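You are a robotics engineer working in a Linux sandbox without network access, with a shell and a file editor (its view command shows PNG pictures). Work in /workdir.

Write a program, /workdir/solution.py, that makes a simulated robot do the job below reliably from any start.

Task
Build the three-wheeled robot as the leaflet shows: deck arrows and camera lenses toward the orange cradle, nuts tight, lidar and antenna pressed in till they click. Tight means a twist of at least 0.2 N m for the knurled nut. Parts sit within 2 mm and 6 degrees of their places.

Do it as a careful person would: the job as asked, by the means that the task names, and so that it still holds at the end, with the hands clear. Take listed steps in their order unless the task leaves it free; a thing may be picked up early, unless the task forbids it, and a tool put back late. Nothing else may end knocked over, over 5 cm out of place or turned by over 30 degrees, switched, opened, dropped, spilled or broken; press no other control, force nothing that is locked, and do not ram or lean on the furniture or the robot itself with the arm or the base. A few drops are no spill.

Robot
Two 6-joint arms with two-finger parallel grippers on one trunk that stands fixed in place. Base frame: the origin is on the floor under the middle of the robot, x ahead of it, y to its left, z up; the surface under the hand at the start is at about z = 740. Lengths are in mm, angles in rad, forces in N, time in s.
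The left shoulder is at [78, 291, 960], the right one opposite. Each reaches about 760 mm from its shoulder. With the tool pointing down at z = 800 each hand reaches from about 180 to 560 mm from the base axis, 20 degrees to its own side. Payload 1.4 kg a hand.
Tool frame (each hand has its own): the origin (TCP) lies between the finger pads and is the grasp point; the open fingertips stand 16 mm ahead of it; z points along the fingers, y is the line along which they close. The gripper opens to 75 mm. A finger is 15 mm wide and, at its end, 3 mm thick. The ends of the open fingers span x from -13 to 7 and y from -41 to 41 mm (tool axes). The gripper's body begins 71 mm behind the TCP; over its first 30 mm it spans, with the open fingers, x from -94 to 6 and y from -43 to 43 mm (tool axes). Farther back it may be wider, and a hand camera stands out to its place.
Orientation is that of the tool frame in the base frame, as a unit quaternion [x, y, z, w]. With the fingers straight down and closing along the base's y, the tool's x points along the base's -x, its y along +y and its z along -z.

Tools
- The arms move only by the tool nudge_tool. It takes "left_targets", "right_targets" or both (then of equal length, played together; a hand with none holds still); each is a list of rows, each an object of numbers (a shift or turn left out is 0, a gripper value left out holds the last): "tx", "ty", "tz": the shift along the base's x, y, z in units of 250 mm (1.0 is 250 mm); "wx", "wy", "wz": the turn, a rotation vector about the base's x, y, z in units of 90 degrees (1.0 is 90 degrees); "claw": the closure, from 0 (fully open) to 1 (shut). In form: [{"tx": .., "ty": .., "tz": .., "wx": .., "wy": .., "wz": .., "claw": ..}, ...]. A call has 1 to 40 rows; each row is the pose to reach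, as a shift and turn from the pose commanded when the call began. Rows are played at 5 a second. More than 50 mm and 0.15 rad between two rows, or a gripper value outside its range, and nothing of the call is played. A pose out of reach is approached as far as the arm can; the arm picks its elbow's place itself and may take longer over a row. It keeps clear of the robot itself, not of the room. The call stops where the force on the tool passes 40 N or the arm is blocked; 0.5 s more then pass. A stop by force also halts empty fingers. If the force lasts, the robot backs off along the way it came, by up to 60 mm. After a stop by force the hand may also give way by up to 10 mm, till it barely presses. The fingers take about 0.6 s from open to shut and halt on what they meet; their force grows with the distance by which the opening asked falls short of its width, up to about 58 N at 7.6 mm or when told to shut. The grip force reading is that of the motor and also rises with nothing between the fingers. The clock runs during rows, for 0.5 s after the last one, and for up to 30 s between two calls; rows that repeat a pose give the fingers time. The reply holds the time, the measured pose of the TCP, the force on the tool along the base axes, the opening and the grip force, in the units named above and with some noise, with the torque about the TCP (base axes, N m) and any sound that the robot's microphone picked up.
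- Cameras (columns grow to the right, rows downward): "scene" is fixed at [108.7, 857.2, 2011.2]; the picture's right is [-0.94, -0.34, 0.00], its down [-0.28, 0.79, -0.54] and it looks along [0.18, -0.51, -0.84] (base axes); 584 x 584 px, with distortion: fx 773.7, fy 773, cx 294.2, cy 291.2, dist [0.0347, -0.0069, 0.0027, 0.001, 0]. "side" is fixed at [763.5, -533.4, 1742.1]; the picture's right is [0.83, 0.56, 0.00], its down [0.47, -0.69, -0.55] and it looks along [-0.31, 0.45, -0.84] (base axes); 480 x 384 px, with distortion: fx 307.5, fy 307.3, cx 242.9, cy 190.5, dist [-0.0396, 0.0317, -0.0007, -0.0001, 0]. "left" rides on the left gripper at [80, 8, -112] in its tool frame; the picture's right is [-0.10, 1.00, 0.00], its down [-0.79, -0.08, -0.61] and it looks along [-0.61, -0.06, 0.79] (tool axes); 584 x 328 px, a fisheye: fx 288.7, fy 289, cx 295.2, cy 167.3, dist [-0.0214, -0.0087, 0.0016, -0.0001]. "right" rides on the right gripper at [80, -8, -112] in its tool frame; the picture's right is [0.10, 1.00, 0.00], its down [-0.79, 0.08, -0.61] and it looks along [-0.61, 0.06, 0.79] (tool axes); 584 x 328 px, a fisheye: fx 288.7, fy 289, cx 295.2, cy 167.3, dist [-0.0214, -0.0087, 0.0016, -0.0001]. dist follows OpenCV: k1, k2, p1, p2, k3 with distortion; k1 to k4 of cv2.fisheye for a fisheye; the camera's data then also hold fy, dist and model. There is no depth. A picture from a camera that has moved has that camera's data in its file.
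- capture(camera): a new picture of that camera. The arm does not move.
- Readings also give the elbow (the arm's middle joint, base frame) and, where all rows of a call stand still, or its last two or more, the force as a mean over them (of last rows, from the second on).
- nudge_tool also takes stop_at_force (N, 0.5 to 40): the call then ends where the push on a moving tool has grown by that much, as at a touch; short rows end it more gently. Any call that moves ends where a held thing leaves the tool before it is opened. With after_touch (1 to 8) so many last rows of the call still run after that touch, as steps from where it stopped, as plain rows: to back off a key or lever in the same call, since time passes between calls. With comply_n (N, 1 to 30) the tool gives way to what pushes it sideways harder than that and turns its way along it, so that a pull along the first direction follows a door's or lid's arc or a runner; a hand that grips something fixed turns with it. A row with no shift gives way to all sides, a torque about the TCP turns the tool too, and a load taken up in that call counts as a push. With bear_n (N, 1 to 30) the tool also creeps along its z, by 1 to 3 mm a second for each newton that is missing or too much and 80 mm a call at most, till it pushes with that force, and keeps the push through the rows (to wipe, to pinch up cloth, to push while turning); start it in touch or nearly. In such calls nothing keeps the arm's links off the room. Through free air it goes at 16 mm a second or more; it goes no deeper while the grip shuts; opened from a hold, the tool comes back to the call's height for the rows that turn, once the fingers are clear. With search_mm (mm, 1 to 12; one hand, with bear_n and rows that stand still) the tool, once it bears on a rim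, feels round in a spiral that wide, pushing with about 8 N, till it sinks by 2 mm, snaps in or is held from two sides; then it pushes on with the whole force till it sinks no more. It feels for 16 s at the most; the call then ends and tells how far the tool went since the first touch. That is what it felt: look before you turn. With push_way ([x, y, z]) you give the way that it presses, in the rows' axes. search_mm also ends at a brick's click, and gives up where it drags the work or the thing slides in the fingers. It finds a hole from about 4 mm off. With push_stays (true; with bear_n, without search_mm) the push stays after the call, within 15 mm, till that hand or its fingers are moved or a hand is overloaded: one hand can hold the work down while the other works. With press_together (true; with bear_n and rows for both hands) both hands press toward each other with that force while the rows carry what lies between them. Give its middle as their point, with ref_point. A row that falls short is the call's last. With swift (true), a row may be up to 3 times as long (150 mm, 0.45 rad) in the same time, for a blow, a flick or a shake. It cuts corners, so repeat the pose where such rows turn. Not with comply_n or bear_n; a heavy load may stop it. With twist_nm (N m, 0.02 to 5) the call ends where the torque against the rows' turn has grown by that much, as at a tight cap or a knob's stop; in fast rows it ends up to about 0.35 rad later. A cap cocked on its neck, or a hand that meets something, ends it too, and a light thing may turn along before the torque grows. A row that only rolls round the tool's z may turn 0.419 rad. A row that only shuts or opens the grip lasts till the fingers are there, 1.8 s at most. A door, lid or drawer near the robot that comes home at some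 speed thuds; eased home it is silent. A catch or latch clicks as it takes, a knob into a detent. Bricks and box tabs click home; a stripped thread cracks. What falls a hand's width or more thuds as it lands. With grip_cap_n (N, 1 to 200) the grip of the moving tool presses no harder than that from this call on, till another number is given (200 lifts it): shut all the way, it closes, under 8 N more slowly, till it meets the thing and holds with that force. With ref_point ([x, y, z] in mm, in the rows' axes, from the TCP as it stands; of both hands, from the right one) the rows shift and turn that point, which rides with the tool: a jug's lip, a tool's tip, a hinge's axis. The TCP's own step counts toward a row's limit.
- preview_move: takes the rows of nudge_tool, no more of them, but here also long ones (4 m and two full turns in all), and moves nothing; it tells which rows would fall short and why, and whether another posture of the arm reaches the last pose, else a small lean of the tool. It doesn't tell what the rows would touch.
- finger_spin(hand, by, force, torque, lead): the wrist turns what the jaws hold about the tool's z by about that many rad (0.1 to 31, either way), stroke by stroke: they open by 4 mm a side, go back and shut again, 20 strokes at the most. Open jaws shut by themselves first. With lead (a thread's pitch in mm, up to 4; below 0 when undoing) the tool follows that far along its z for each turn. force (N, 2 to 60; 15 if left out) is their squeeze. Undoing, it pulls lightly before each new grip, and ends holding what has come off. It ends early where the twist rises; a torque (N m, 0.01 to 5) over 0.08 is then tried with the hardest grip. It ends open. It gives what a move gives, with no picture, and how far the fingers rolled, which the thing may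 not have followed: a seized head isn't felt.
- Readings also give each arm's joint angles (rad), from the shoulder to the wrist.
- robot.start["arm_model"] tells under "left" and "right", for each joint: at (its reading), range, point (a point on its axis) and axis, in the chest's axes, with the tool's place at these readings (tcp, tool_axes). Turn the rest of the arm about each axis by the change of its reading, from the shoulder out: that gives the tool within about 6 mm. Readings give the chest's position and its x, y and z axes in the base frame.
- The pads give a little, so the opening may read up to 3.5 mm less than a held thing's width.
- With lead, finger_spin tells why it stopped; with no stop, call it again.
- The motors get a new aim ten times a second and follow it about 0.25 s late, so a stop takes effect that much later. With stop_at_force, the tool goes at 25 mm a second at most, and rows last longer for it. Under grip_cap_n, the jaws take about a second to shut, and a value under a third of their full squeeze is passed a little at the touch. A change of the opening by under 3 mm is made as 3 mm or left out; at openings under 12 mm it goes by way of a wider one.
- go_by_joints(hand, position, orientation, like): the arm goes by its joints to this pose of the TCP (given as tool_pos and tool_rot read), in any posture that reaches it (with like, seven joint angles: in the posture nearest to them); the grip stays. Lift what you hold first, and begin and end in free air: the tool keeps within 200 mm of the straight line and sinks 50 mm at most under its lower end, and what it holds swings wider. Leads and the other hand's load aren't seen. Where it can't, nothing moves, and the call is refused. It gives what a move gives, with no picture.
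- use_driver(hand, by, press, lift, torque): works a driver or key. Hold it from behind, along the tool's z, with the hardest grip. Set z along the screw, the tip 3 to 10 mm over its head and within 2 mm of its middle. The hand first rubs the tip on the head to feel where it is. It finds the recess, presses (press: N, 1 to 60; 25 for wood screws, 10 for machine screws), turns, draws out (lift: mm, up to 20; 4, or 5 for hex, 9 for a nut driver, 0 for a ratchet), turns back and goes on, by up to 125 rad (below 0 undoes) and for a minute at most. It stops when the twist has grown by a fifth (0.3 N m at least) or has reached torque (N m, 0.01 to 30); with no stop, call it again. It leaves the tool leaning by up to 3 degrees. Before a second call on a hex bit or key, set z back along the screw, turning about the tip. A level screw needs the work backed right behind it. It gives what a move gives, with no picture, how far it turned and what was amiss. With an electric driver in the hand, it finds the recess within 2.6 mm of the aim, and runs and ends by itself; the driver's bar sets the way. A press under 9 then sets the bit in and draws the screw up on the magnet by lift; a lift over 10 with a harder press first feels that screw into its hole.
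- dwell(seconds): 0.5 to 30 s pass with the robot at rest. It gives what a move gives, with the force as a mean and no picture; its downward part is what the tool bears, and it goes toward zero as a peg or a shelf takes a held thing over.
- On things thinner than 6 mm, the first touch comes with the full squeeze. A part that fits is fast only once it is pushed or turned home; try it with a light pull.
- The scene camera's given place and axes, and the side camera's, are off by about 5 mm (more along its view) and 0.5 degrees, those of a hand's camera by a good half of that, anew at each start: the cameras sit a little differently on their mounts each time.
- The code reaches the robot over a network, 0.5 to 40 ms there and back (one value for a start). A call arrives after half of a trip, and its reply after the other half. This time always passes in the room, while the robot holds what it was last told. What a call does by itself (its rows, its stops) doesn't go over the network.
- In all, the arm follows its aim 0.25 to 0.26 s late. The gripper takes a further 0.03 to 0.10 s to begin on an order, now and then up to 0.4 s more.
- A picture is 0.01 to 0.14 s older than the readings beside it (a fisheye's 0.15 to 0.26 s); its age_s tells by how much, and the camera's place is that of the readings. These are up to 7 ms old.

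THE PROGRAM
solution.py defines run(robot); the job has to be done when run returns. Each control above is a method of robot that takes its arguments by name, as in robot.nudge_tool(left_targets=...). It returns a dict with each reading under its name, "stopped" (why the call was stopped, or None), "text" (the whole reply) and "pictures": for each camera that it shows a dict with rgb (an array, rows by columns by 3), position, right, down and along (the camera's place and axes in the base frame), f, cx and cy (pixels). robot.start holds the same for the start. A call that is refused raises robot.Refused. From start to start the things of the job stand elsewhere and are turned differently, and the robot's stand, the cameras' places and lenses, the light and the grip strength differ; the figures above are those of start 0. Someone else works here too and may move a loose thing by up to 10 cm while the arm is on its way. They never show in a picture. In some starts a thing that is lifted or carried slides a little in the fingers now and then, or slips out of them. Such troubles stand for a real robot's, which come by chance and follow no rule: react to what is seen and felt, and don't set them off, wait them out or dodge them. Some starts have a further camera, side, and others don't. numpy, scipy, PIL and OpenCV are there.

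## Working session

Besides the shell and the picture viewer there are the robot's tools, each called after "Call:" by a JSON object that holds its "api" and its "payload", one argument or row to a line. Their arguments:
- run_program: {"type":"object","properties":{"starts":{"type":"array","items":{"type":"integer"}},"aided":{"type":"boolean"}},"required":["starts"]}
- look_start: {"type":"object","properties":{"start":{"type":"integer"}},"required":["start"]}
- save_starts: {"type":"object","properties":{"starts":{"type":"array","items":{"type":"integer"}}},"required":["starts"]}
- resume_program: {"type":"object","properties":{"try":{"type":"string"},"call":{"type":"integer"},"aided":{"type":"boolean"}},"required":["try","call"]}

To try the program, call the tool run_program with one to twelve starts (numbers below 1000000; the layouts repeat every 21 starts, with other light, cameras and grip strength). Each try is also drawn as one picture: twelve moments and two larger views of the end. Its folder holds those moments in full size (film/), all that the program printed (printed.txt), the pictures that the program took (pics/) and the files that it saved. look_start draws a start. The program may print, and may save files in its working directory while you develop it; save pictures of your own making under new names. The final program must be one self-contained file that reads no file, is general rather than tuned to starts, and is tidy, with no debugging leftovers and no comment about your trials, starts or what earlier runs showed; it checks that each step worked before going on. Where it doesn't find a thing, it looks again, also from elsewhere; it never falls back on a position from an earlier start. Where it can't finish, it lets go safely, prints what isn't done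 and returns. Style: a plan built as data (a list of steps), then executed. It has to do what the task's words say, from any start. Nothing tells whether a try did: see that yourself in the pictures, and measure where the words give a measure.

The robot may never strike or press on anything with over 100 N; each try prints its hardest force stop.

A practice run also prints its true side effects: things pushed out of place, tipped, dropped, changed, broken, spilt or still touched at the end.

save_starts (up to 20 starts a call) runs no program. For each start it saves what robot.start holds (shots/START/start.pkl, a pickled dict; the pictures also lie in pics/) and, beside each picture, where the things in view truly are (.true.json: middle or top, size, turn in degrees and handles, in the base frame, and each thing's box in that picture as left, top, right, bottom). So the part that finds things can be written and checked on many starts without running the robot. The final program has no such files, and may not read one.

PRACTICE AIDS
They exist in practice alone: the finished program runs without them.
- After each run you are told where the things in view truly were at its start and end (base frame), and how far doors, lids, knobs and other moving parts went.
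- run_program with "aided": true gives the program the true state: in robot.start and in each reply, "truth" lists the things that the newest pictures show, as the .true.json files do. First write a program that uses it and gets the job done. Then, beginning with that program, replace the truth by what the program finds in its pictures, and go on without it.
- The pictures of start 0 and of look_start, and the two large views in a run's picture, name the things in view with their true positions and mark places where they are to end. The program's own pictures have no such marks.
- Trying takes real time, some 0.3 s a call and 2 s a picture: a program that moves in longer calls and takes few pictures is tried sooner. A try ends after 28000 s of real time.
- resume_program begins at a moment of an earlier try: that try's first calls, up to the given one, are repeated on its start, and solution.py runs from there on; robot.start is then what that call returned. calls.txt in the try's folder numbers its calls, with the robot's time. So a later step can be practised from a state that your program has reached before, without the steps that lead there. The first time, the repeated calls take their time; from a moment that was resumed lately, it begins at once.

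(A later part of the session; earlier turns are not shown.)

```bash
cd /workdir && wc -l src/*.py dev/*.py && cat src/j_hands.py
```

```text
   153 src/a_math.py
   135 src/b_shapes.py
   176 src/c_parts.py
   500 src/d_vision.py
   219 src/e_search.py
   247 src/f_arm.py
   147 src/g_space.py
   168 src/h_eyes.py
   187 src/i_grasps.py
   454 src/j_hands.py
    15 src/k_plan.py
    46 dev/base.py
    74 dev/batch.py
    11 dev/build.py
    10 dev/bview.py
    34 dev/devvis.py
    38 dev/dims.py
    68 dev/dv.py
    45 dev/explore2.py
    81 dev/explore_lib.py
    49 dev/fingers.py
    20 dev/m_main.py
     4 dev/m_survey.py
    39 dev/m_x1.py
    14 dev/m_x2.py
    37 dev/m_x3.py
    16 dev/mk008.py
    35 dev/seq.py
    59 dev/tail.py
  3081 total
# ---------------------------------------------------------------- handling

DECKS = ("lower", "upper")
WEIGHTS = {"drive": 1.4, "battery": 1.2, "lower": 0.9, "upper": 0.8, "lidar": 0.8, "computer": 0.5, "stereo": 0.5, "nut": 0.4}
NUT_WIDTH, PITCH, TIGHT = 26.2, 1.0, 0.25


def outline(half_x, half_y, z=0):
    return np.array([(x, y, z) for x in (-half_x, half_x) for y in (-half_y, half_y)])


def circle(radius, z=0, turns=ROUND):
    return carry(turns, [(-radius, 0, z)])[:, 0]


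# The points with which a part meets its seat, and how much lower than the last the first of them is held on the way in.
# A part that goes over a stud leans the other way.
FEET = {"drive": (outline(13.5, 17.5, -14.5), 3.6), "battery": (outline(17.6, 35.5), 3.6), "computer": (outline(16.5, 27.6), 3.2),
        "stereo": (outline(11.3, 32.3), 3.2), "lidar": (circle(9), 1.2), "antenna": (circle(3.2, -8), 0.5),
        "short": (circle(3, -15), -0.5), "long": (circle(3, -25), -0.5), "nut": (circle(3), -0.4),
        **{kind: (circle(STUD_OUT, 0, THIRDS), 2.0) for kind in DECKS}}


@dataclass
class Step:
    """One part and its seat: a frame on the base part, and how far above it the part begins to engage."""
    kind: str
    base: str
    frame: np.ndarray
    entry: float
    drops: tuple = (0,)
    finish: str = "rest"
    catch: float = 3.8


class Hands:
    """Picks parts up, sets them down and seats them."""

    def __init__(self, eyes):
        self.eyes, self.rig, self.sight, self.planner = eyes, eyes.rig, eyes.sight, Planner(eyes.rig)

    def tool_for(self, body, frame):
        """The pose of the tool that puts the part that it holds at this frame."""
        return frame @ inverse(self.sight.belief.values[body])

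    def spare(self, arm, body, tool, width, most):
        """The opening that leaves the fingers as much room beside the part as beside all else."""
        openings = np.minimum(width + 2 * np.arange(3.5, most + 0.1, 0.5), OPEN)
        postures, space = arm.joints_for(np.array([backed(tool, height) for height in (0, 12, 25)])), Space(arm, skip=[body])
        room = [min(space.gaps(arm.balls(postures, opening, loaded=False), floor=1).min() + 1.5, (opening - width) / 2)
                for opening in openings]
        return openings[np.argmax(room)]

    def overlap(self, body, tool):
        """How far the fingertips reach down beside the part."""
        skin = carry(self.sight.where(body), body.shape.skin)
        tips = carry(tool, [(-5, 0, 15), (7, 0, 15)])
        return skin[norm((skin - tips[0])[:, :2], axis=1) < 30, 2].max(initial=0) - tips[:, 2].min()

    def reach(self, arm, body, grasp, width):
        """Brings the open fingers down beside the part; tells whether it stayed where it was meanwhile."""
        def goal():
            return self.sight.where(body) @ grasp

        opening = self.spare(arm, body, goal(), width, 8)
        travel(arm, arm.joints_for(backed(goal(), HOVER)), opening)
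        if not self.eyes.check(self.eyes.shoot(arm.hand), body):
            return False
        spare = (opening - width) / 2
        weights = np.diag(1 / np.array([2, min(2, spare / 3), 3, 0.04, 0.06, 0.04])) @ twist_axes(goal()).T
        above = np.clip(self.overlap(body, goal()) + 6, 10, HOVER - 8)
        arm.follow(arm.line(backed(goal(), above)), pace=20)
        if not self.eyes.check(self.eyes.shoot(arm.hand), body):
            return False
        arm.settle(backed(goal(), above), weights, 4)
        arm.follow(arm.line(goal(), 5), pace=10, touching=True)
        note("pick miss", twist_between(arm.tool, goal()) @ twist_axes(goal()) * np.repeat([1, 57.3], 3), "above", above, "opening", opening)  #dbg
        arm.settle(goal(), np.diag(1 / np.array([1.5, 1.2, 1.5, 0.05, 0.07, 0.05])) @ twist_axes(goal()).T, 3, touching=True)
        if norm(twist_between(arm.tool, goal())[:3]) > 5:
            raise Trouble(f"the fingers do not get down beside the {body.name}")
        return True

    def pick(self, body, move):
        """Grips the part; tells whether it stayed where it was till then."""
        arm = move.arm
        if not self.reach(arm, body, move.grasp, move.width):
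            return False
        arm.relax()
        arm.grip(0)
        note("gripped", arm.opening, move.width, self.rig.reply[arm.hand + "_gripper_force"])  #dbg
        if not max(SHUT, move.width - 4.5) < arm.opening < move.width + 2.5:
            raise Trouble(f"the fingers do not hold the {body.name} as meant")
        self.sight.attach(body, arm.hand, move.grasp)
        arm.friction.weigh(WEIGHTS.get(body.kind, 0.2))
        return True

    def check_hold(self, arm):
        """Measures anew how the part sits in the fingers."""
        self.sight.loosen_grip(arm.load, spread(1.5, 0.1, 1.5, 0.3, 3, 0.3))
        self.see(arm, [arm.hand])

    def let_go(self, arm, rise, cov):
        body = arm.load
        opening = self.spare(arm, body, arm.tool, arm.opening, 5)
        arm.relax()
        self.sight.release(body, cov)
        arm.friction.weigh(0)
        arm.grip(opening)
        arm.rise(max(rise, self.overlap(body, arm.tool) + 8))

    def set_down(self, arm, frame):
        body = arm.load
        travel(arm, arm.joints_for(shift(z=HOVER) @ self.tool_for(body, frame)))
        self.check_hold(arm)
        arm.follow(arm.line(shift(z=6) @ self.tool_for(body, frame)), pace=20)
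        arm.follow(arm.line(shift(z=-4) @ self.tool_for(body, frame), 4), pace=5, touching=True)
        note("set down", twist_between(self.sight.where(body), frame) * np.repeat([1, 57.3], 3))  #dbg
        self.let_go(arm, HOVER, spread(2, 2, 2, 3, 3, 3))
        self.eyes.check(self.eyes.shoot(arm.hand), body)

    # ---- seating

    def seat_frame(self, step):
        return self.sight.where(self.eyes.parts(step.base)[0]) @ step.frame

    def seat_frames(self, step):
        """All frames at which the part may be let go, and what each costs."""
        turns, drops = KINDS[step.kind].turns, np.array(step.drops)
        return (shift(z=drops)[:, None] @ self.seat_frame(step) @ turns).reshape(-1, 4, 4), np.repeat(drops / 24, len(turns))

    def miss(self, body, step):
        """The twist from the part to its seat, turns that don't matter aside."""
        frame, seat, turns = self.sight.where(body), self.seat_frame(step), KINDS[step.kind].turns
        if len(turns) < len(ROUND):
            return min((twist_between(frame, goal) for goal in seat @ turns), key=lambda twist: norm(twist[3:]))
        axis = frame[:3, 2] * (np.sign(frame[2, 2]) if len(turns) > len(ROUND) else 1)
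        lean = np.cross(axis, seat[:3, 2])
        return np.r_[seat[:3, 3] - frame[:3, 3], unit(lean) * np.arctan2(norm(lean), axis @ seat[:3, 2])]

    def aligned(self, body, step, height, twist=np.zeros(6)):
        """The pose of the tool that holds the part square over its seat, this far up, but for a twist about its foot."""
        seat, foot = twisted(self.sight.where(body), self.miss(body, step)), self.foot(body, step)
        return self.tool_for(body, twisted(shift(z=height) @ seat, twist_at(self.sight.where(body)[:3, 3] - foot) @ twist))

    def foot(self, body, step):
        return self.sight.where(body)[:3, 3] + UP * FEET[step.kind][0][0, 2]

    def height(self, body, step):
        return -self.miss(body, step)[2]

    def engaged(self, body, step):
        """Whether the part is in its seat or on its stud, if not all the way down."""
        miss = self.miss(body, step)
        return norm(miss[:2]) < 4 and -4 < -miss[2] < step.entry - 2 and norm(miss[3:]) < radians(10)

    def lean(self, step, way):
        """The turn that dips the part's leading corner, so that it finds the seat first and stops at its far wall."""
        feet, dip = FEET[step.kind]
        feet = (feet * (1, 1, 0)) @ self.seat_frame(step)[:3, :3].T
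        slope = np.linalg.pinv(feet)[:, (feet @ way).argmax()]
        return np.cross(UP, slope) * dip / np.ptp(feet @ slope)

    def watch(self, arm, step, way):
        """Brings the other hand's camera to where it sees the seat from another side; gives the cameras to look with."""
        other, target = self.rig.other(arm), carry(self.seat_frame(step), (0, 0, step.entry + SHAPES[step.kind].corners[:, 2].min()))
        view = self.sight.where(self.eyes.album[-1])[:3, 2] * (1, 1, 0)
        try:
            space = Space.beside(other, way)
            other.follow(Space.beside(other).route(space.viewpoint(target, 190, 330, 32, unlike=[unit(view)])))
            return arm.hand, other.hand
        except Trouble:
            return arm.hand,

    def see(self, arm, cameras):
        """Measures the part that the hand holds with these cameras, allowing for its having slid if it is not where it was."""
        if arm.opening < SHUT:
            raise Trouble(f"the {arm.load.name} has slipped out of the fingers")
        pictures = [self.eyes.shoot(camera) for camera in cameras]
        for doubt in (spread(0.4, 0.1, 0.4, 0.3, 1, 0.3), spread(3, 0.5, 3, 2, 6, 2), spread(7, 1, 7, 3, 18, 3)):
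            self.sight.loosen_grip(arm.load, doubt)
            shares = [self.sight.fit(picture, arm.load, 0.42) for picture in pictures]
            if 0 not in shares or max(share or 0 for share in shares) > 0.55:
                return
        note("HOLD not seen", shares)  #dbg

    def approach(self, arm, step, cameras):
        """Brings the part just over its seat and a little short of it, moving outward last."""
        body, out = arm.load, arm.outward(self.seat_frame(step)[:3, 3])
        lean, level = self.lean(step, out), step.entry + abs(FEET[step.kind][1]) / 2 + 3
        arm.follow(arm.line(self.aligned(body, step, level + 1, np.r_[-6 * out, lean])), pace=10)
        self.see(arm, cameras)
        goal = self.aligned(body, step, level, np.r_[-1.5 * out, lean])
        arm.follow(arm.line(goal), pace=6)
        span = norm(FEET[step.kind][0][0, :2]) * (len(KINDS[step.kind].turns) < len(ROUND))
        weights = np.vstack([np.r_[np.cross(UP, out), 0, 0, 0] / 2, np.r_[0, 0, 0, out] / 0.025, np.r_[0, 0, 0, UP] * span / 0.45])
        arm.settle(goal, weights @ twist_at(self.foot(body, step) - arm.tool[:3, 3]), 3, usable=(0, 4, 5))
        note("approach", self.state(arm, step), "lean", np.degrees(lean))  #dbg

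    def state(self, arm, step):  #dbg
        m, out = self.miss(arm.load, step), arm.outward(self.seat_frame(step)[:3, 3])  #dbg
        m = -twist_at(self.foot(arm.load, step) - self.sight.where(arm.load)[:3, 3]) @ m  #dbg
        return np.r_[m[:3] @ out, m[:3] @ np.cross(UP, out), m[2] - step.entry, np.degrees(m[3:])]  #dbg

    def rub(self, arm, step, level, depth, advance):
        """Rubs the part from side to side under a light push, and outward, till it sinks this deep under the level it rides on."""
        body, foot = arm.load, self.foot(arm.load, step)
        out, slopes = arm.outward(foot), arm.jacobian(foot)
        side = np.cross(UP, out)
        ways = np.array([np.r_[out, 0, 0, 0], np.r_[side, 0, 0, 0], np.r_[UP, 0, 0, 0], np.r_[0, 0, 0, UP]]) @ slopes
        outward, across, about = np.zeros((3, 6))
        outward[1:3], across[0] = np.linalg.solve(ways[[0, 2], 1:3], (1, 0)), 1 / ways[1, 0]
        about[[0, 5]] = np.linalg.solve(ways[[1, 3]][:, [0, 5]], (0, 1)) * (step.kind in DECKS)

        def off():
            miss = twist_at(self.foot(body, step) - self.sight.where(body)[:3, 3]) @ self.miss(body, step)
            return -miss[:3] @ out, -miss[:3] @ side

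        press, clicks = arm.friction.lag(arm.joints, 1)[1] + radians(0.45), self.rig.clicks
        aim = arm.reading + arm.friction.lag(arm.joints, np.array([0, 0, -0.8 * bool(advance), 0, 0, 0]))
        aim += slopes[2] * -2 / 1000 / STIFFNESS - off()[1] * across
        swing, last, heights = 7, off(), [self.height(body, step)]
        for count in range(24):
            aloft = bool(advance) and heights[-1] > level + 0.5
            if aloft and count > 3 and heights[-3] - heights[-1] < 0.5:
                level, aloft, press = heights[-1], False, press - radians(0.24)
            press += radians(0.12) * (aloft and count > 0)
            fall = np.clip(heights[-1] - level - 0.5, 0, 6) if aloft else 1.5 * (heights[-1] < step.entry - 1.8)
            aim[1] = arm.reading[1] + press + fall / -ways[2, 1]
            aim += outward * advance * (np.clip(-2.5 - last[0], 0, 2) + (not aloft))
            arm.send([aim + (-1) ** count * swing * across + (-1) ** (count // 2) * radians(2) * about * (not aloft)], pace=4)
            now = off()
            heights.append(self.height(body, step))
            note("  rub", count, self.state(arm, step), "swing", swing, "lag", np.degrees(arm.aim - arm.reading))  #dbg
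            if heights[-1] < level - depth or self.rig.clicks > clicks:
                return True
            if now[0] > 3 or not advance and count > 4:
                break
            swing, last = np.clip(swing + 0.4 * (5.5 - abs(now[1] - last[1])) * (count > 0), 4, 15), now
        return False

    def insert(self, arm, step, move):
        """Carries the part over its seat and gets it started there; gives the cameras that see this."""
        body, drop = arm.load, (move.target - self.seat_frame(step))[2, 3]
        way = arm.joints_for(shift(z=np.linspace(step.entry + 14 - drop, 0, 4)) @ self.tool_for(body, move.target))
        if not np.isfinite(way).all():
            raise Trouble(f"the {body.name} is not held so that it reaches its seat")
        travel(arm, way[0])
        self.check_hold(arm)
        cameras = self.watch(arm, step, way[1:])
        for attempt in range(4):
            self.approach(arm, step, cameras)
            caught = self.rub(arm, step, step.entry, step.catch, 0.6)
            self.eyes.jostle(0.3, 0.5)
            if caught:
                return cameras
            self.see(arm, cameras); note("missed", self.state(arm, step))  #dbg
            arm.follow(arm.line(shift(z=step.entry + 8 - self.height(body, step)) @ arm.tool), pace=8, touching=True)
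            self.see(arm, cameras)
        raise Trouble(f"the {body.name} does not go into its seat")

    def lower(self, arm, step, height):
        """Straightens the part and slides it down its seat to this height."""
        body = arm.load
        for attempt in range(3):
            arm.follow(arm.line(self.aligned(body, step, height - 4), 6), pace=8, touching=True)
            note("down", self.state(arm, step), self.height(body, step), "to", height)  #dbg
            if self.height(body, step) < height + 2.5 or self.rub(arm, step, height + 2.5, 0, 0):
                return

    def press(self, arm, point, clicks):
        """Pushes straight down at this point, harder and harder, till there have been more than so many clicks."""
        park(self.rig.other(arm))
        push = -arm.jacobian(point)[2] / 1000 / STIFFNESS
        start = arm.reading + arm.friction.lag(arm.joints, np.sign(push) * (abs(push) > 2e-4))
        for force in (5, 11, 17, 23, 28, 32, 35):
            if self.rig.clicks == clicks:
                arm.send([start + push * force] * 2, pace=12)
                note("press", force, arm.tool[:3, 3], "F", self.rig.reply[arm.hand + "_force"], self.rig.reply[arm.hand + "_ft_torque"], "lag", np.degrees(arm.aim - arm.reading), self.rig.clicks - clicks)  #dbg
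        arm.send([start], pace=20)

    def push(self, arm, body, clicks):
        """Presses on the part's top with the tips of the shut fingers."""
        arm.grip(0)
        top = carry(self.sight.where(body), (0, 0, body.shape.corners[:, 2].max()))
        tool = pose(arm.tool[:3, :3], top) @ shift(-1, 0, -15)
        arm.follow(arm.line(shift(z=8) @ tool), pace=15)
        arm.follow(arm.line(shift(z=-4) @ tool, 4), pace=6, touching=True)
        self.press(arm, top, clicks)
        arm.rise(HOVER)

    def screw(self, body, step):
        """Turns the nut down stroke by stroke. The pads squeeze it so lightly that they slip once it is tight."""
        arm, tools = self.planner.stroke(body, self.seat_frame(step))
        middle = len(tools) // 2
        park(self.rig.other(arm))

        def path(lift=0):
            return arm.joints_for(pose(at=self.sight.where(body)[:3, 3] + lift * UP) @ tools)

        self.reach(arm, body, inverse(self.sight.where(body)) @ arm.tool_at(path()[middle]), NUT_WIDTH)
        opening, squeeze, advance, idle, twists = arm.opening, 2.0, PITCH / len(ROUND), [], [0]

        def twist():
            return self.rig.reply[arm.hand + "_ft_torque"][2] - np.median(idle or [0.15])

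        arm.swing(path()[middle - 1::-1], opening)
        for count in range(int(8 / advance / (len(tools) - 1)) + 10):
            postures = path(-1)
            done = int(np.clip((self.height(body, step) - 0.3) / advance, 1, 1 if twists[-1] > 0.1 else len(tools) - 1))
            arm.swing(postures[1:done + 1], NUT_WIDTH - squeeze)
            while twist() < 0.11 and done < len(tools) - 1:
                note("creep", done, self.height(body, step) - done * advance, "M", self.rig.reply[arm.hand + "_ft_torque"])  #dbg
                done += 1
                arm.play(arm.lead(postures[done:done + 1])[0], {}, swift=True)
            note("turned", count, done, twist(), "M", self.rig.reply[arm.hand + "_ft_torque"], "F", self.rig.reply[arm.hand + "_force"], arm.opening, self.rig.reply[arm.hand + "_gripper_force"], "lag", np.degrees(arm.aim - arm.reading), "off", twist_between(arm.tool_at(path()[done]), arm.tool)[:3] @ arm.tool[:3, :3])  #dbg
            twists.append(twist())
            if twists[-1] < 0.11:
                idle.append(self.rig.reply[arm.hand + "_ft_torque"][2])
                self.sight.nudge([body], -done * advance * UP, spread(0.01, 0.01, 0.2, 0.01, 0.01, 0.01))
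            else:
                squeeze += 1.5
            if min(twists[-2:]) > TIGHT or squeeze > 12:
                break
            arm.swing(path()[done - 1::-1], opening)
            if count % 3 == 2:
                self.eyes.jostle(0.2, 0.4)
                self.sight.fit(self.eyes.shoot(arm.hand), body, 0.4)
                note("height", self.height(body, step))  #dbg
        if globals().get("after_screw"): after_screw(arm, path, done, opening)  #dbg
        arm.swing(path()[done:done + 1], opening)
        arm.rise(HOVER)
        self.eyes.jostle(0.7, 1.5)
        if min(twists[-2:]) < TIGHT and np.mean(sorted(twists)[-3:]) < TIGHT - 0.04:
            raise Trouble(f"the {body.name} does not get tight")
        self.verify(body, step, [arm.hand])

    def verify(self, body, step, cameras, height=0):
        """Checks by eye, if need be from more sides, that the part sits in its seat or this far up on it."""
        sight, eyes, views = self.sight, self.eyes, []
        seat = inverse(self.seat_frame(step)) @ shift(z=height) @ twisted(sight.where(body), self.miss(body, step))
        pictures, body.seated = [eyes.shoot(camera) for camera in cameras], False
        for doubt in (1, 1, 3):
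            sight.tie(body, eyes.parts(step.base)[0], self.seat_frame(step) @ seat, doubt ** 2 * spread(1.5, 1.5, 4, 3, 3, 3))
            shares = [sight.fit(picture, body, 0.4) for picture in pictures]
            miss = self.miss(body, step) + np.r_[height * UP, 0, 0, 0]
            note("verify", shares, miss * np.repeat([1, 57.3], 3))  #dbg
            if any(shares) and norm(miss[:3]) < 1.7 and norm(miss[3:]) < radians(4.5):
                body.seated = True
                return
            if doubt == 1:
                target = carry(self.seat_frame(step), body.shape.middle)
                views += [unit(sight.where(picture)[:3, 2] * (1, 1, 0)) for picture in pictures[len(views):]]
                pictures.append(eyes.look(eyes.nearest_arm(target), target, 170, 300, 40, unlike=views))
        if not any(shares):
            eyes.relocate([body])
        raise Trouble(f"the {body.name} does not sit right")

    # ---- whole steps

    def choose(self, step, whim):
        """The nearest loose part of the step's kind that can be taken, with its first move."""
        bodies = [body for body in self.eyes.parts(step.kind) if not body.seated]
        if not bodies:
            self.eyes.survey()
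            raise Trouble(f"the {KINDS[step.kind].name} was not to be seen")
        bodies.sort(key=lambda body: norm((self.sight.where(body) - self.seat_frame(step))[:3, 3]))
        for body in bodies:
            if move := self.planner.plan(body, *self.seat_frames(step), step.entry + 14, whim):
                return body, move
        raise Trouble(f"no hand gets hold of the {KINDS[step.kind].name}")

    def advance(self, step, clicks, whim):
        """Makes the next move toward the step's end; tells whether that is reached."""
        self.eyes.keep(0)
        if step.kind == "stereo" and not all(body in self.eyes.faced or self.eyes.face(body) for body in self.eyes.parts("stereo")):
            return False
        body, move = self.choose(step, whim)
        note("move", move.arm.hand, move.width, move.final, move.target[:3, 3], np.degrees(move.arm.joints_for(self.sight.where(body) @ move.grasp)), np.degrees(move.arm.joints_for(move.target @ move.grasp)))  #dbg
        arm, engaged, cameras = move.arm, self.engaged(body, step), [move.arm.hand]
        drop = (move.target - self.seat_frame(step))[2, 3]
        if engaged and step.finish == "screw":
            self.screw(body, step)
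            return True
        if not self.pick(body, move):
            return False
        if not engaged:
            arm.rise(HOVER, pace=15)
            self.check_hold(arm)
            if not move.final:
                self.set_down(arm, move.target)
                return False
            cameras = self.insert(arm, step, move)
        if step.finish != "screw":
            self.lower(arm, step, drop)
        if step.finish == "press":
            self.press(arm, self.foot(body, step), clicks)
        self.let_go(arm, max(step.entry + 12 - drop, 30), np.zeros((6, 6)))
        if step.finish == "push" and self.rig.clicks == clicks:
            self.push(arm, body, clicks)
        if step.finish in ("press", "push"):
            if self.rig.clicks == clicks:
                raise Trouble(f"the {body.name} does not click")
            cameras = [arm.hand]
        self.verify(body, step, cameras, drop * (step.finish == "screw"))
        if step.finish == "screw":
            self.screw(body, step)
        return True

    def recover(self, step):
        """Leaves both hands empty and in free air, and every part's place known."""
        for arm in sorted(self.rig.arms.values(), key=lambda arm: not arm.load):
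            body = arm.load
            if body:
                arm.grip(0)
            if body and arm.opening > SHUT:
                if self.engaged(body, step):
                    self.let_go(arm, step.entry + 12, spread(1, 1, 3, 2, 2, 2))
                else:
                    arm.rise(HOVER, pace=15)
                    arm.reset()
                    self.check_hold(arm)
                    self.set_down(arm, self.planner.spot_for(arm))
            elif body:
                near = norm(self.miss(body, step)[:2]) < 15
                self.sight.release(body, spread(3, 3, 3, 5, 5, 5))
                arm.friction.weigh(0)
                arm.rise(HOVER)
                arm.reset()
                if near:
                    self.verify(body, step, [arm.hand], step.drops[0])
                    body.seated = False
                else:
                    self.eyes.relocate([body])
            elif Space(arm).clearance(arm.joints[None])[0] < 15:
                arm.grip(min(arm.opening + 8, OPEN))
                arm.rise(HOVER)
            arm.reset()

    def place(self, step):
        """Takes a part of the step's kind to its seat, if need be in several moves and after mishaps."""
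        clicks, mishaps, sound = self.rig.clicks, 0, True
        for _ in range(16):
            try:
                if not sound:
                    self.recover(step)
                sound = True
                if self.advance(step, clicks, min(mishaps, 3)):
                    return
            except (Trouble, self.rig.robot.Refused) as trouble:
                print(f"Trying again: {trouble}.")
                note("TROUBLE", trouble)  #dbg
                mishaps, sound = mishaps + 1, False
                if mishaps > globals().get("MAX_MISHAPS", 99): break  #dbg
        raise Trouble(f"the {KINDS[step.kind].name} could not be fitted")
```

```bash
cd /workdir && cat src/k_plan.py src/f_arm.py src/g_space.py
```

```text
# ---------------------------------------------------------------- the job

PLAN = [
    *(Step("drive", "chassis", third @ shift(78, 0, 45), 11.4) for third in THIRDS),
    *(Step("short", "chassis", third @ shift(-STUD_OUT, 0, 45), 101, (0, 12, 24, 36)) for third in THIRDS),
    Step("lower", "chassis", shift(z=60), 71, (0, 10, 20)),
    Step("computer", "lower", shift(52.1, 0, 4), 7),
    Step("battery", "lower", shift(-8.1, 0, 4), 12),
    *(Step("long", "chassis", third @ shift(-STUD_OUT, 0, 89), 67, (0, 12, 24, 36)) for third in THIRDS),
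    Step("upper", "chassis", shift(z=114), 17),
    *(Step("nut", "chassis", third @ shift(-STUD_OUT, 0, 118), 13, (6.7,), "screw") for third in THIRDS),
    Step("antenna", "upper", shift(-30.2, 52, 12.6), 8, (2,), "press", 3),
    Step("lidar", "upper", shift(z=8.7), 8.3, (2,), "push", 3),
    Step("stereo", "upper", shift(57.9, 0, 4), 7),
]
# ---------------------------------------------------------------- moving the arms

OPEN, SHUT = 75.0, 1.0
STIFFNESS = np.array([80.0, 80, 80, 10, 10, 10])
# How far the joints trail their aims: against their motion, then for each N m of load against their motion and at rest.
DRAG, LOADED_DRAG, DROOP = radians([(0.36, 0.29, 0.2, 0.78, 0.78, 0.78), (0, 0.14, 0.18, 0.55, 1.1, 0), (0, -0.03, -0.05, -0.27, -0.86, 0)])
SCATTER = radians([0.06, 0.15, 0.12, 0.15, 0.12, 0.12])


class Trouble(Exception):
    """Something did not go as meant; the step may be tried again."""


def backed(tools, distance):
    """The tool poses drawn back as nearly straight up as the open fingers can without sweeping sideways."""
    closing = tools[..., :3, 1]
    return pose(at=distance * unit(UP - closing * closing[..., 2:])) @ tools


class Friction:
    """Learns how far an arm's joints trail their aims: a factor on each one's drag and droop, and the weight in the hand."""

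    def __init__(self, hand):
        self.hand, self.factors, self.cov = hand, np.r_[np.ones(12), 0], np.diag(np.repeat([0.15, 0.5, 0], [6, 6, 1]) ** 2)

    def terms(self, joints, ways):
        load, lift = gravity_load(self.hand, joints), jacobian(self.hand, joints, tool_at(self.hand, joints)[:3, 3])[2]
        return np.c_[np.diag(ways * (DRAG + LOADED_DRAG * abs(load))), np.diag(DROOP * load), lift / 1000 / STIFFNESS]

    def lag(self, joints, ways=0):
        return self.terms(joints, ways) @ self.factors

    def weigh(self, weight):
        self.factors[-1], self.cov[-1], self.cov[:, -1] = weight, 0, 0
        self.cov[-1, -1] = (0.5 * weight) ** 2

    def learn(self, joints, ways, lag):
        """Takes in the lags after a slow move. Folding or stretching the arm hardly moves the tool, and is followed loosely."""
        moved, folding = ways != 0, radians([0, 0.35, -0.8, 0.65, 0, 0])
        terms, noise = self.terms(joints, ways)[moved], (np.diag(1.7 * SCATTER) ** 2 + np.outer(folding, folding))[moved][:, moved]
        surprise = np.clip(lag[moved] - terms @ self.factors, -0.025, 0.025)
        gain = self.cov @ terms.T @ np.linalg.inv(terms @ self.cov @ terms.T + noise)
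        self.factors += gain @ surprise
        self.cov += np.diag(np.repeat([0.015, 0.05, 0], [6, 6, 1]) ** 2) - gain @ terms @ self.cov


class Arm:
    """Drives one arm by its joints. Friction makes each joint trail its aim, so the aim leads by what was learnt of that."""

    def __init__(self, rig, hand):
        self.rig, self.sight, self.hand = rig, rig.sight, hand
        self.aim, self.friction, self.stopped = self.reading, Friction(hand), False

    @property
    def reading(self):
        return self.sight.postures[self.hand].joints

    @property
    def joints(self):
        return self.sight.joints(self.hand)

    @property
    def tool(self):
        return self.sight.tool(self.hand)

    @property
    def opening(self):
        return self.sight.openings[self.hand]

    @property
    def load(self):
        return next((body for body in self.sight.bodies if body.hand == self.hand), None)

    def joints_for(self, tools):
        return joints_for(self.hand, inverse(self.sight.stand(self.hand)) @ tools)

    def tool_at(self, joints):
        return self.sight.stand(self.hand) @ tool_at(self.hand, joints)

    def jacobian(self, point):
        stand = self.sight.stand(self.hand)
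        return twist_axes(stand) @ jacobian(self.hand, self.joints, carry(inverse(stand), point))

    def outward(self, point):
        return unit((point - arm_base(self.hand)) * (1, 1, 0))

    def strain(self, joints):
        """A cost for postures near the joints' limits or at full stretch; infinite beyond."""
        read = joints - self.sight.belief.values[self.hand, "zero"]
        room = np.minimum(np.minimum(read, joints) - JOINT_LOW, JOINT_HIGH - np.maximum(read, joints))
        room[..., 2] = np.minimum(room[..., 2], read[..., 2] - 0.42)
        cost = (np.maximum(0.3 - room, 0) ** 2).sum(-1) * 15
        return np.where((room > 0.07).all(-1), cost, np.inf)

    def balls(self, joints, opening=None, loaded=True):
        """The balls of hand, load and arm at these postures."""
        local = hand_balls(self.hand, self.opening if opening is None else opening)
        if loaded and self.load:
            skin = carry(self.sight.belief.values[self.load], self.load.shape.skin[:int(20 + 2 * self.load.shape.radius)])
            local = np.vstack([local, np.c_[skin, np.full(len(skin), 3)]])
        links = link_balls(self.hand, joints)
        links[..., :3] = carry(self.sight.stand(self.hand), links[..., :3])
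        return np.concatenate([placed(self.tool_at(joints), local), links], -2)

    def play(self, rows, openings, **options):
        """Plays rows of aims, and the openings that are given by row."""
        for first in range(0, len(rows), 40):
            start, targets = tool_at(self.hand, self.aim), []
            for row, self.aim in enumerate(rows[first:first + 40], first):
                twist = twist_between(start, tool_at(self.hand, self.aim)) / np.repeat([250, np.pi / 2], 3)
                targets.append(dict(zip(("tx", "ty", "tz", "wx", "wy", "wz"), twist.tolist())))
                if openings.get(row) is not None:
                    targets[-1]["claw"] = float(np.clip(1 - openings[row] / OPEN, 0, 1))
            reply = self.rig.take_in(self.rig.robot.nudge_tool(**{self.hand + "_targets": targets}, **options))
            short = [key for key in reply if "out of reach" in key]
            if reply["stopped"] or short:
                self.aim, self.stopped = self.reading, True
                raise Trouble(f"the {self.hand} arm was stopped: {reply['stopped'] or short[0]}")

    def send(self, aims, pace=47, opening=None):
        """Plays these aims, with as many rows between them as the pace (mm a row) asks for. The fingers move from half way on."""
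        rows, last = [], self.aim
        for aim in aims:
            tools = tool_at(self.hand, np.linspace(last, aim, 9))
            speed = 8 * norm([twist_between(a, b).reshape(2, 3) for a, b in zip(tools, tools[1:])], axis=2).max(0)
            count = int(max(speed[0] / pace, speed[1] / min(0.14, pace / 150))) + 1
            rows += list(np.linspace(last, aim, count + 1)[1:])
            last = aim
        rows += [last] * (pace > 20)
        self.play(rows, {max(len(rows) - 2, 0) // 2: opening})

    def lead(self, path):
        """Aims that take the true joints along the path, and the way that each joint goes last."""
        play = self.sight.postures[self.hand].factors[self.hand, "play"]
        last, lag, ways, aims = self.joints, self.aim - self.reading, np.zeros(6), []
        for goal in path:
            moving = abs(goal - last) > 2e-4
            ways, play = (np.where(moving, np.sign(goal - last), old) for old in (ways, play))
            wanted = np.where(moving, self.friction.lag(goal, ways), lag)
            if not aims:
                turning = np.where(moving, self.friction.lag(last, ways), lag) - lag
                aims += [self.aim + 0.85 * turning] * bool((abs(turning) > 0.007).any())
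            aims.append(goal - self.sight.joint_error(self.sight.factors(self.hand, goal, play)) + wanted)
            last, lag = goal, wanted
        return aims, ways

    def follow(self, path, pace=47, touching=False, opening=None):
        """Moves the true joints along the path; slowly in free air, this also teaches how much they trail."""
        before, (aims, ways) = self.reading, self.lead(path)
        self.send(aims + aims[-1:], pace, opening)
        if pace <= 20 and not touching:
            self.friction.learn(self.joints, ways * ((self.reading - before) * ways > 0.002), self.aim - self.reading)

    def swing(self, path, opening):
        """Sets the fingers, then goes along the path at one posture a row."""
        aims = self.lead(path)[0]
        self.play([self.aim, *aims, aims[-1]], {0: opening}, swift=True)

    def line(self, goal, step=12):
        """Joint angles along the straight way to this pose of the tool."""
        start = self.tool
        twist = twist_between(start, goal)
        count = int(max(norm(twist[:3]) / step, norm(twist[3:]) / 0.1)) + 1
        path = self.joints_for(np.array([twisted(start, twist * (k + 1) / count) for k in range(count)]))
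        if not np.isfinite(path).all():
            raise Trouble(f"the {self.hand} arm does not reach that far")
        return path

    def rise(self, height, pace=20):
        """Draws the hand back by this much, or as far as it reaches."""
        path = self.joints_for((shift(z=np.linspace(0, height, 8)[1:]) @ self.tool) if self.load
                               else np.array([backed(self.tool, part * height / 7) for part in range(1, 8)]))
        reached = np.isfinite(path).all(1) & (path[:, 2] > 0.3)
        self.follow(path[reached] if reached.all() else [*path[reached], self.joints - (0, height / 500, 0, 0, 0, 0)], pace)

    def settle(self, goal, weights, tries, touching=False, usable=range(6)):
        """Brings the tool so near the goal that the weighted twist is under 1, moving as few joints as will do."""
        for _ in range(tries):
            miss = weights @ twist_between(self.tool, goal)
            if norm(miss) < 1:
                return True
            slopes = weights @ self.jacobian(self.tool[:3, 3])
            choices = []
            for chosen in (list(chosen) for count in range(len(usable)) for chosen in itertools.combinations(usable, count + 1)):
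                step, part = np.zeros(6), slopes[:, chosen]
                step[chosen] = np.linalg.solve(part.T @ part + 30 * np.eye(len(chosen)), part.T @ miss)
                choices.append((norm(miss - slopes @ step) ** 2 + norm(part * SCATTER[chosen]) ** 2, step))
            self.follow([self.joints + min(choices, key=lambda choice: choice[0])[1]], 10, touching)
        return norm(weights @ twist_between(self.tool, goal)) < 1

    def relax(self):
        """Puts each aim in the middle of its joint's dead band, so that the hand stays put when it lets go."""
        self.send([self.reading + self.friction.lag(self.joints)], pace=15)

    def reset(self):
        """Makes the aim known again after a stop, by sending the arm to where it is."""
        if self.stopped:
            reply, aim = self.rig.reply, self.reading
            with suppress(self.rig.robot.Refused):
                self.rig.take_in(self.rig.robot.go_by_joints(hand=self.hand, position=list(reply[self.hand + "_tool_pos"]),
                                                             orientation=list(reply[self.hand + "_tool_rot"]),
                                                             like=list(reply[self.hand + "_joint angles"])))
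                self.aim, self.stopped = aim, False

    def grip(self, opening):
        self.play([self.aim] * 2, {0: opening})


class Rig:
    """The robot: its readings, its cameras and its two arms."""

    def __init__(self, robot):
        self.robot, self.sight, self.clicks, self.floor = robot, Sight(), 0, BENCH + 140
        self.take_in(robot.start)
        self.arms = {hand: Arm(self, hand) for hand in HANDS}
        self.fixed_cameras = [camera for camera in ("scene", "side") if camera in robot.start["pictures"]]

    def take_in(self, reply):
        """Reads the joints, made finer by the tool's pose, which is rounded less."""
        for hand in HANDS:
            read, side = reply[hand + "_joint angles"], SIDE[hand]
            joints = np.array([side * read[0], read[1], read[3], read[4], side * (read[5] - np.pi / 2), side * read[6]])
            tool = pose(Rotation.from_quat(reply[hand + "_tool_rot"]).as_matrix(), reply[hand + "_tool_pos"])
            weights = 1 / np.repeat([0.14, 0.001], 3)
            slopes = jacobian(hand, joints, tool[:3, 3]) * weights[:, None]
            miss = twist_between(tool_at(hand, joints), tool) * weights
            joints += np.linalg.solve(slopes.T @ slopes + np.eye(6) / 0.0004 ** 2, slopes.T @ miss)
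            self.sight.read(hand, joints, reply[hand + "_gripper_width"])
        self.reply, self.still = reply, False
        self.clicks += "click" in reply["text"]
        if (extra := [line for line in reply["text"].split("\n") if not line.startswith(("left_", "right_", "chest", "t:", "stops so far", "left joints", "right joints"))]): note("TEXT", extra)  #dbg
        return reply

    def rest(self):
        """Lets the joints come to rest."""
        if not self.still:
            self.take_in(self.robot.dwell(seconds=0.5))
            self.still = True

    def capture(self, camera):
        self.rest()
        return self.sight.take(camera, self.robot.capture(camera=camera)["pictures"][camera])

    def other(self, arm):
        return next(other for other in self.arms.values() if other is not arm)


# ---------------------------------------------------------------- room to move

FAR = 45.0
PARKED = {hand: np.array([-0.45 * SIDE[hand], -0.15, 1.75, 1.2, 0, 0]) for hand in HANDS}


class Space:
    """What one arm must keep clear of: the bench, the bodies that it does not hold, and further balls."""

    def __init__(self, arm, skip=(), balls=np.zeros((0, 4))):
        self.arm, self.balls, self.things = arm, balls, []
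        for body in arm.sight.bodies:
            if body.hand != arm.hand and body not in skip:
                frame = arm.sight.where(body)
                corners = carry(frame, body.shape.corners)
                self.things.append((body.shape, inverse(frame), corners.min(0) - FAR, corners.max(0) + FAR))

    @classmethod
    def beside(cls, arm, postures=None, skip=()):
        """The space that the other arm leaves, where it is and where it is going to be."""
        other = arm.rig.other(arm)
        balls = other.balls(np.array([other.joints, *([] if postures is None else postures)]), loaded=False)
        coarse = np.concatenate([balls[:, :-10:9] + (0, 0, 0, 12), balls[:, -11:] + (0, 0, 0, 8)], 1)
        return cls(arm, skip, coarse.reshape(-1, 4))

    def gaps(self, balls, floor=None):
        """How far each ball is from everything, up to FAR."""
        flat = balls.reshape(-1, 4).astype(np.float32)
        middles, radii = flat[:, :3], flat[:, 3]
        gaps = np.minimum(middles[:, 2] - radii - (floor or self.arm.rig.floor), FAR)
        lows, highs = (middles - radii[:, None]).T.copy(), (middles + radii[:, None]).T.copy()
        lowest, highest = lows.min(1), highs.max(1)

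        def within(low, high):
            if (lowest > high).any() or (highest < low).any():
                return []
            return np.flatnonzero(((highs > low[:, None]) & (lows < high[:, None])).all(0))

        for shape, back, low, high in self.things:
            near = within(low, high)
            if len(near):
                gaps[near] = np.minimum(gaps[near], shape.distance(carry(back, middles[near])) - radii[near])
        if len(self.balls):
            reach = self.balls[:, 3:] + FAR
            near = within((self.balls[:, :3] - reach).min(0), (self.balls[:, :3] + reach).max(0))
            if len(near):
                apart = (cdist(middles[near], self.balls[:, :3]) - self.balls[:, 3]).min(1)
                gaps[near] = np.minimum(gaps[near], apart - radii[near])
        return gaps.reshape(balls.shape[:-1])

    def clearance(self, postures, opening=None, loaded=True):
        """The least gap at each posture. The robot guards its trunk by the aims that it is given, so these keep off it too."""
        arm = self.arm
        gaps = self.gaps(arm.balls(postures, opening, loaded)).min(-1)
        aimed = tool_at(arm.hand, postures + arm.reading - arm.joints)
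        near = aimed[:, 0, 3] < 350
        if near.any():
            balls = placed(aimed[near], hand_balls(arm.hand, arm.opening if opening is None else opening)[::3])
            trunk = SHAPES["trunk"].distance(balls[..., :3].reshape(-1, 3)).reshape(len(balls), -1) - balls[..., 3]
            gaps[near] = np.minimum(gaps[near], trunk.min(1) - 12)
        return gaps

    def route(self, goal, opening=None, wanted=22):
        """Joint angles from here to the goal, straight or by way of higher postures."""
        arm, random = self.arm, self.arm.sight.random
        start = arm.joints
        ends = self.clearance(np.array([start, goal]), opening)

        def raised(joints, height):
            higher = arm.joints_for(shift(z=height) @ arm.tool_at(joints))
            return higher if np.isfinite(arm.strain(higher)) else joints - (0, height / 450, 0, 0, 0, 0)

        def drawn_in(joints, share):
            return joints + share * (np.r_[joints[0], PARKED[arm.hand][1:4], joints[4:]] - joints)

        ways = [[], *([raised(start, a), raised(goal, b)] for a, b in
                      ((50, 50), (100, 50), (50, 100), (100, 100), (160, 100), (100, 160), (160, 160), (220, 220)))]
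        ways += [[raised(start, height), drawn_in(start, share), drawn_in(goal, share), raised(goal, height)]
                 for share in (0.6, 1) for height in (50, 120)]
        ways += [[start + (aside, -0.1, 0, 0, 0, 0), drawn_in(start, 0.7) + (aside, 0, 0, 0, 0, 0), raised(goal, 100)] for aside in (-0.25, 0.25)]
        ways += [[raised(start, random.uniform(0, 120)), drawn_in((start + goal) / 2, random.random()) + random.normal(0, 0.3, 6),
                  raised(goal, random.uniform(0, 120))] for _ in range(25)]
        best, best_lack = None, np.inf
        for way in ways:
            if way and not np.isfinite(arm.strain(np.array(way))[1:-1]).all():
                continue
            corners = np.array([start, *way, goal])
            counts = (abs(np.diff(corners, axis=0)) @ (550, 550, 400, 250, 170, 110) / 25).astype(int) + 1
            path = np.vstack([np.linspace(a, b, n + 1)[1:] for a, b, n in zip(corners, corners[1:], counts)])
            places = arm.tool_at(np.vstack([start, path]))[:, :3, 3]
            run = np.cumsum(norm(np.diff(places, axis=0), axis=1))
            needed = np.minimum(wanted, np.minimum(ends[0] + 0.25 * run, ends[1] + 0.25 * (run[-1] - run)) - 2)
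            lack = (needed - self.clearance(path, opening)).max()
            if lack < best_lack:
                best, best_lack = corners[1:], lack
            if lack <= 0:
                break
        if best_lack > 0.45 * wanted:
            raise Trouble(f"the {arm.hand} arm finds no way")
        return best

    def viewpoint(self, target, near, far, slope, unlike=(), roll=None, wanted=24):
        """A posture whose camera sees the target from about this slope, and from another side than these directions."""
        arm, count = self.arm, 4000
        low, high = np.array([(-25, -25, -45, -100, 19, -16), (25, 62, 45, 100, 29, 16)])
        heading, tilt, side, rolled, up, across = radians(arm.sight.random.uniform(low, high, (count, 6))).T
        heading += np.arctan2(*(target - arm_base(arm.hand))[1::-1])
        tools = turn("z", heading) @ turn("y", np.pi - tilt) @ turn("x", side) @ turn("z", rolled)
        ways = (tools @ turn("y", -up) @ turn("x", across))[:, :3, 2]
        distance = arm.sight.random.uniform(near, far, count)
        tools[:, :3, 3] = target - ways * distance[:, None] - tools[:, :3, :3] @ (80, -8 * SIDE[arm.hand], -112)
        postures = arm.joints_for(tools)
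        cost = (arm.strain(postures) + distance / 120 + 0.2 * norm(postures - arm.joints, axis=1)
                + ((np.arcsin(-ways[:, 2]) - radians(slope)) / 0.35) ** 2)
        cost += sum(3 * (ways @ other) ** 2 for other in unlike) + (0 if roll is None else 4 * (postures[:, 5] - roll) ** 2)
        order, best, least = np.argsort(cost)[:np.isfinite(cost).sum()], None, np.inf
        for first in range(0, min(len(order), 1200), 60):
            chunk = order[first:first + 60]
            if cost[chunk[0]] > least:
                break
            lines = target - ways[chunk, None] * np.linspace(45, distance[chunk], 14).T[..., None]
            hidden = self.gaps(np.concatenate([lines, np.full(lines.shape[:2] + (1,), 6)], -1), BENCH).min(1) < 0
            total = np.where(self.clearance(postures[chunk]) > wanted, cost[chunk] + 4 * hidden, np.inf)
            if total.min() < least:
                best, least = chunk[total.argmin()], total.min()
        if best is None:
            raise Trouble(f"the {arm.hand} hand finds no place to look from")
        return postures[best]


def park(arm):
    if abs(arm.joints - PARKED[arm.hand]).max() > 0.1:
        arm.follow(Space.beside(arm).route(PARKED[arm.hand]))


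def travel(arm, goal, opening=None):
    """Takes the arm to this posture; the other one makes way if need be."""
    if not np.isfinite(goal).all():
        raise Trouble(f"the {arm.hand} arm does not reach that far")
    other, path, widest = arm.rig.other(arm), None, max(arm.opening, opening or 0)
    if Space.beside(other, goal[None]).clearance(other.joints[None])[0] > 20:
        with suppress(Trouble):
            path = Space.beside(arm).route(goal, widest)
    if path is None:
        park(other)
        path = Space.beside(arm).route(goal, widest)
    arm.follow(path, opening=opening)
```

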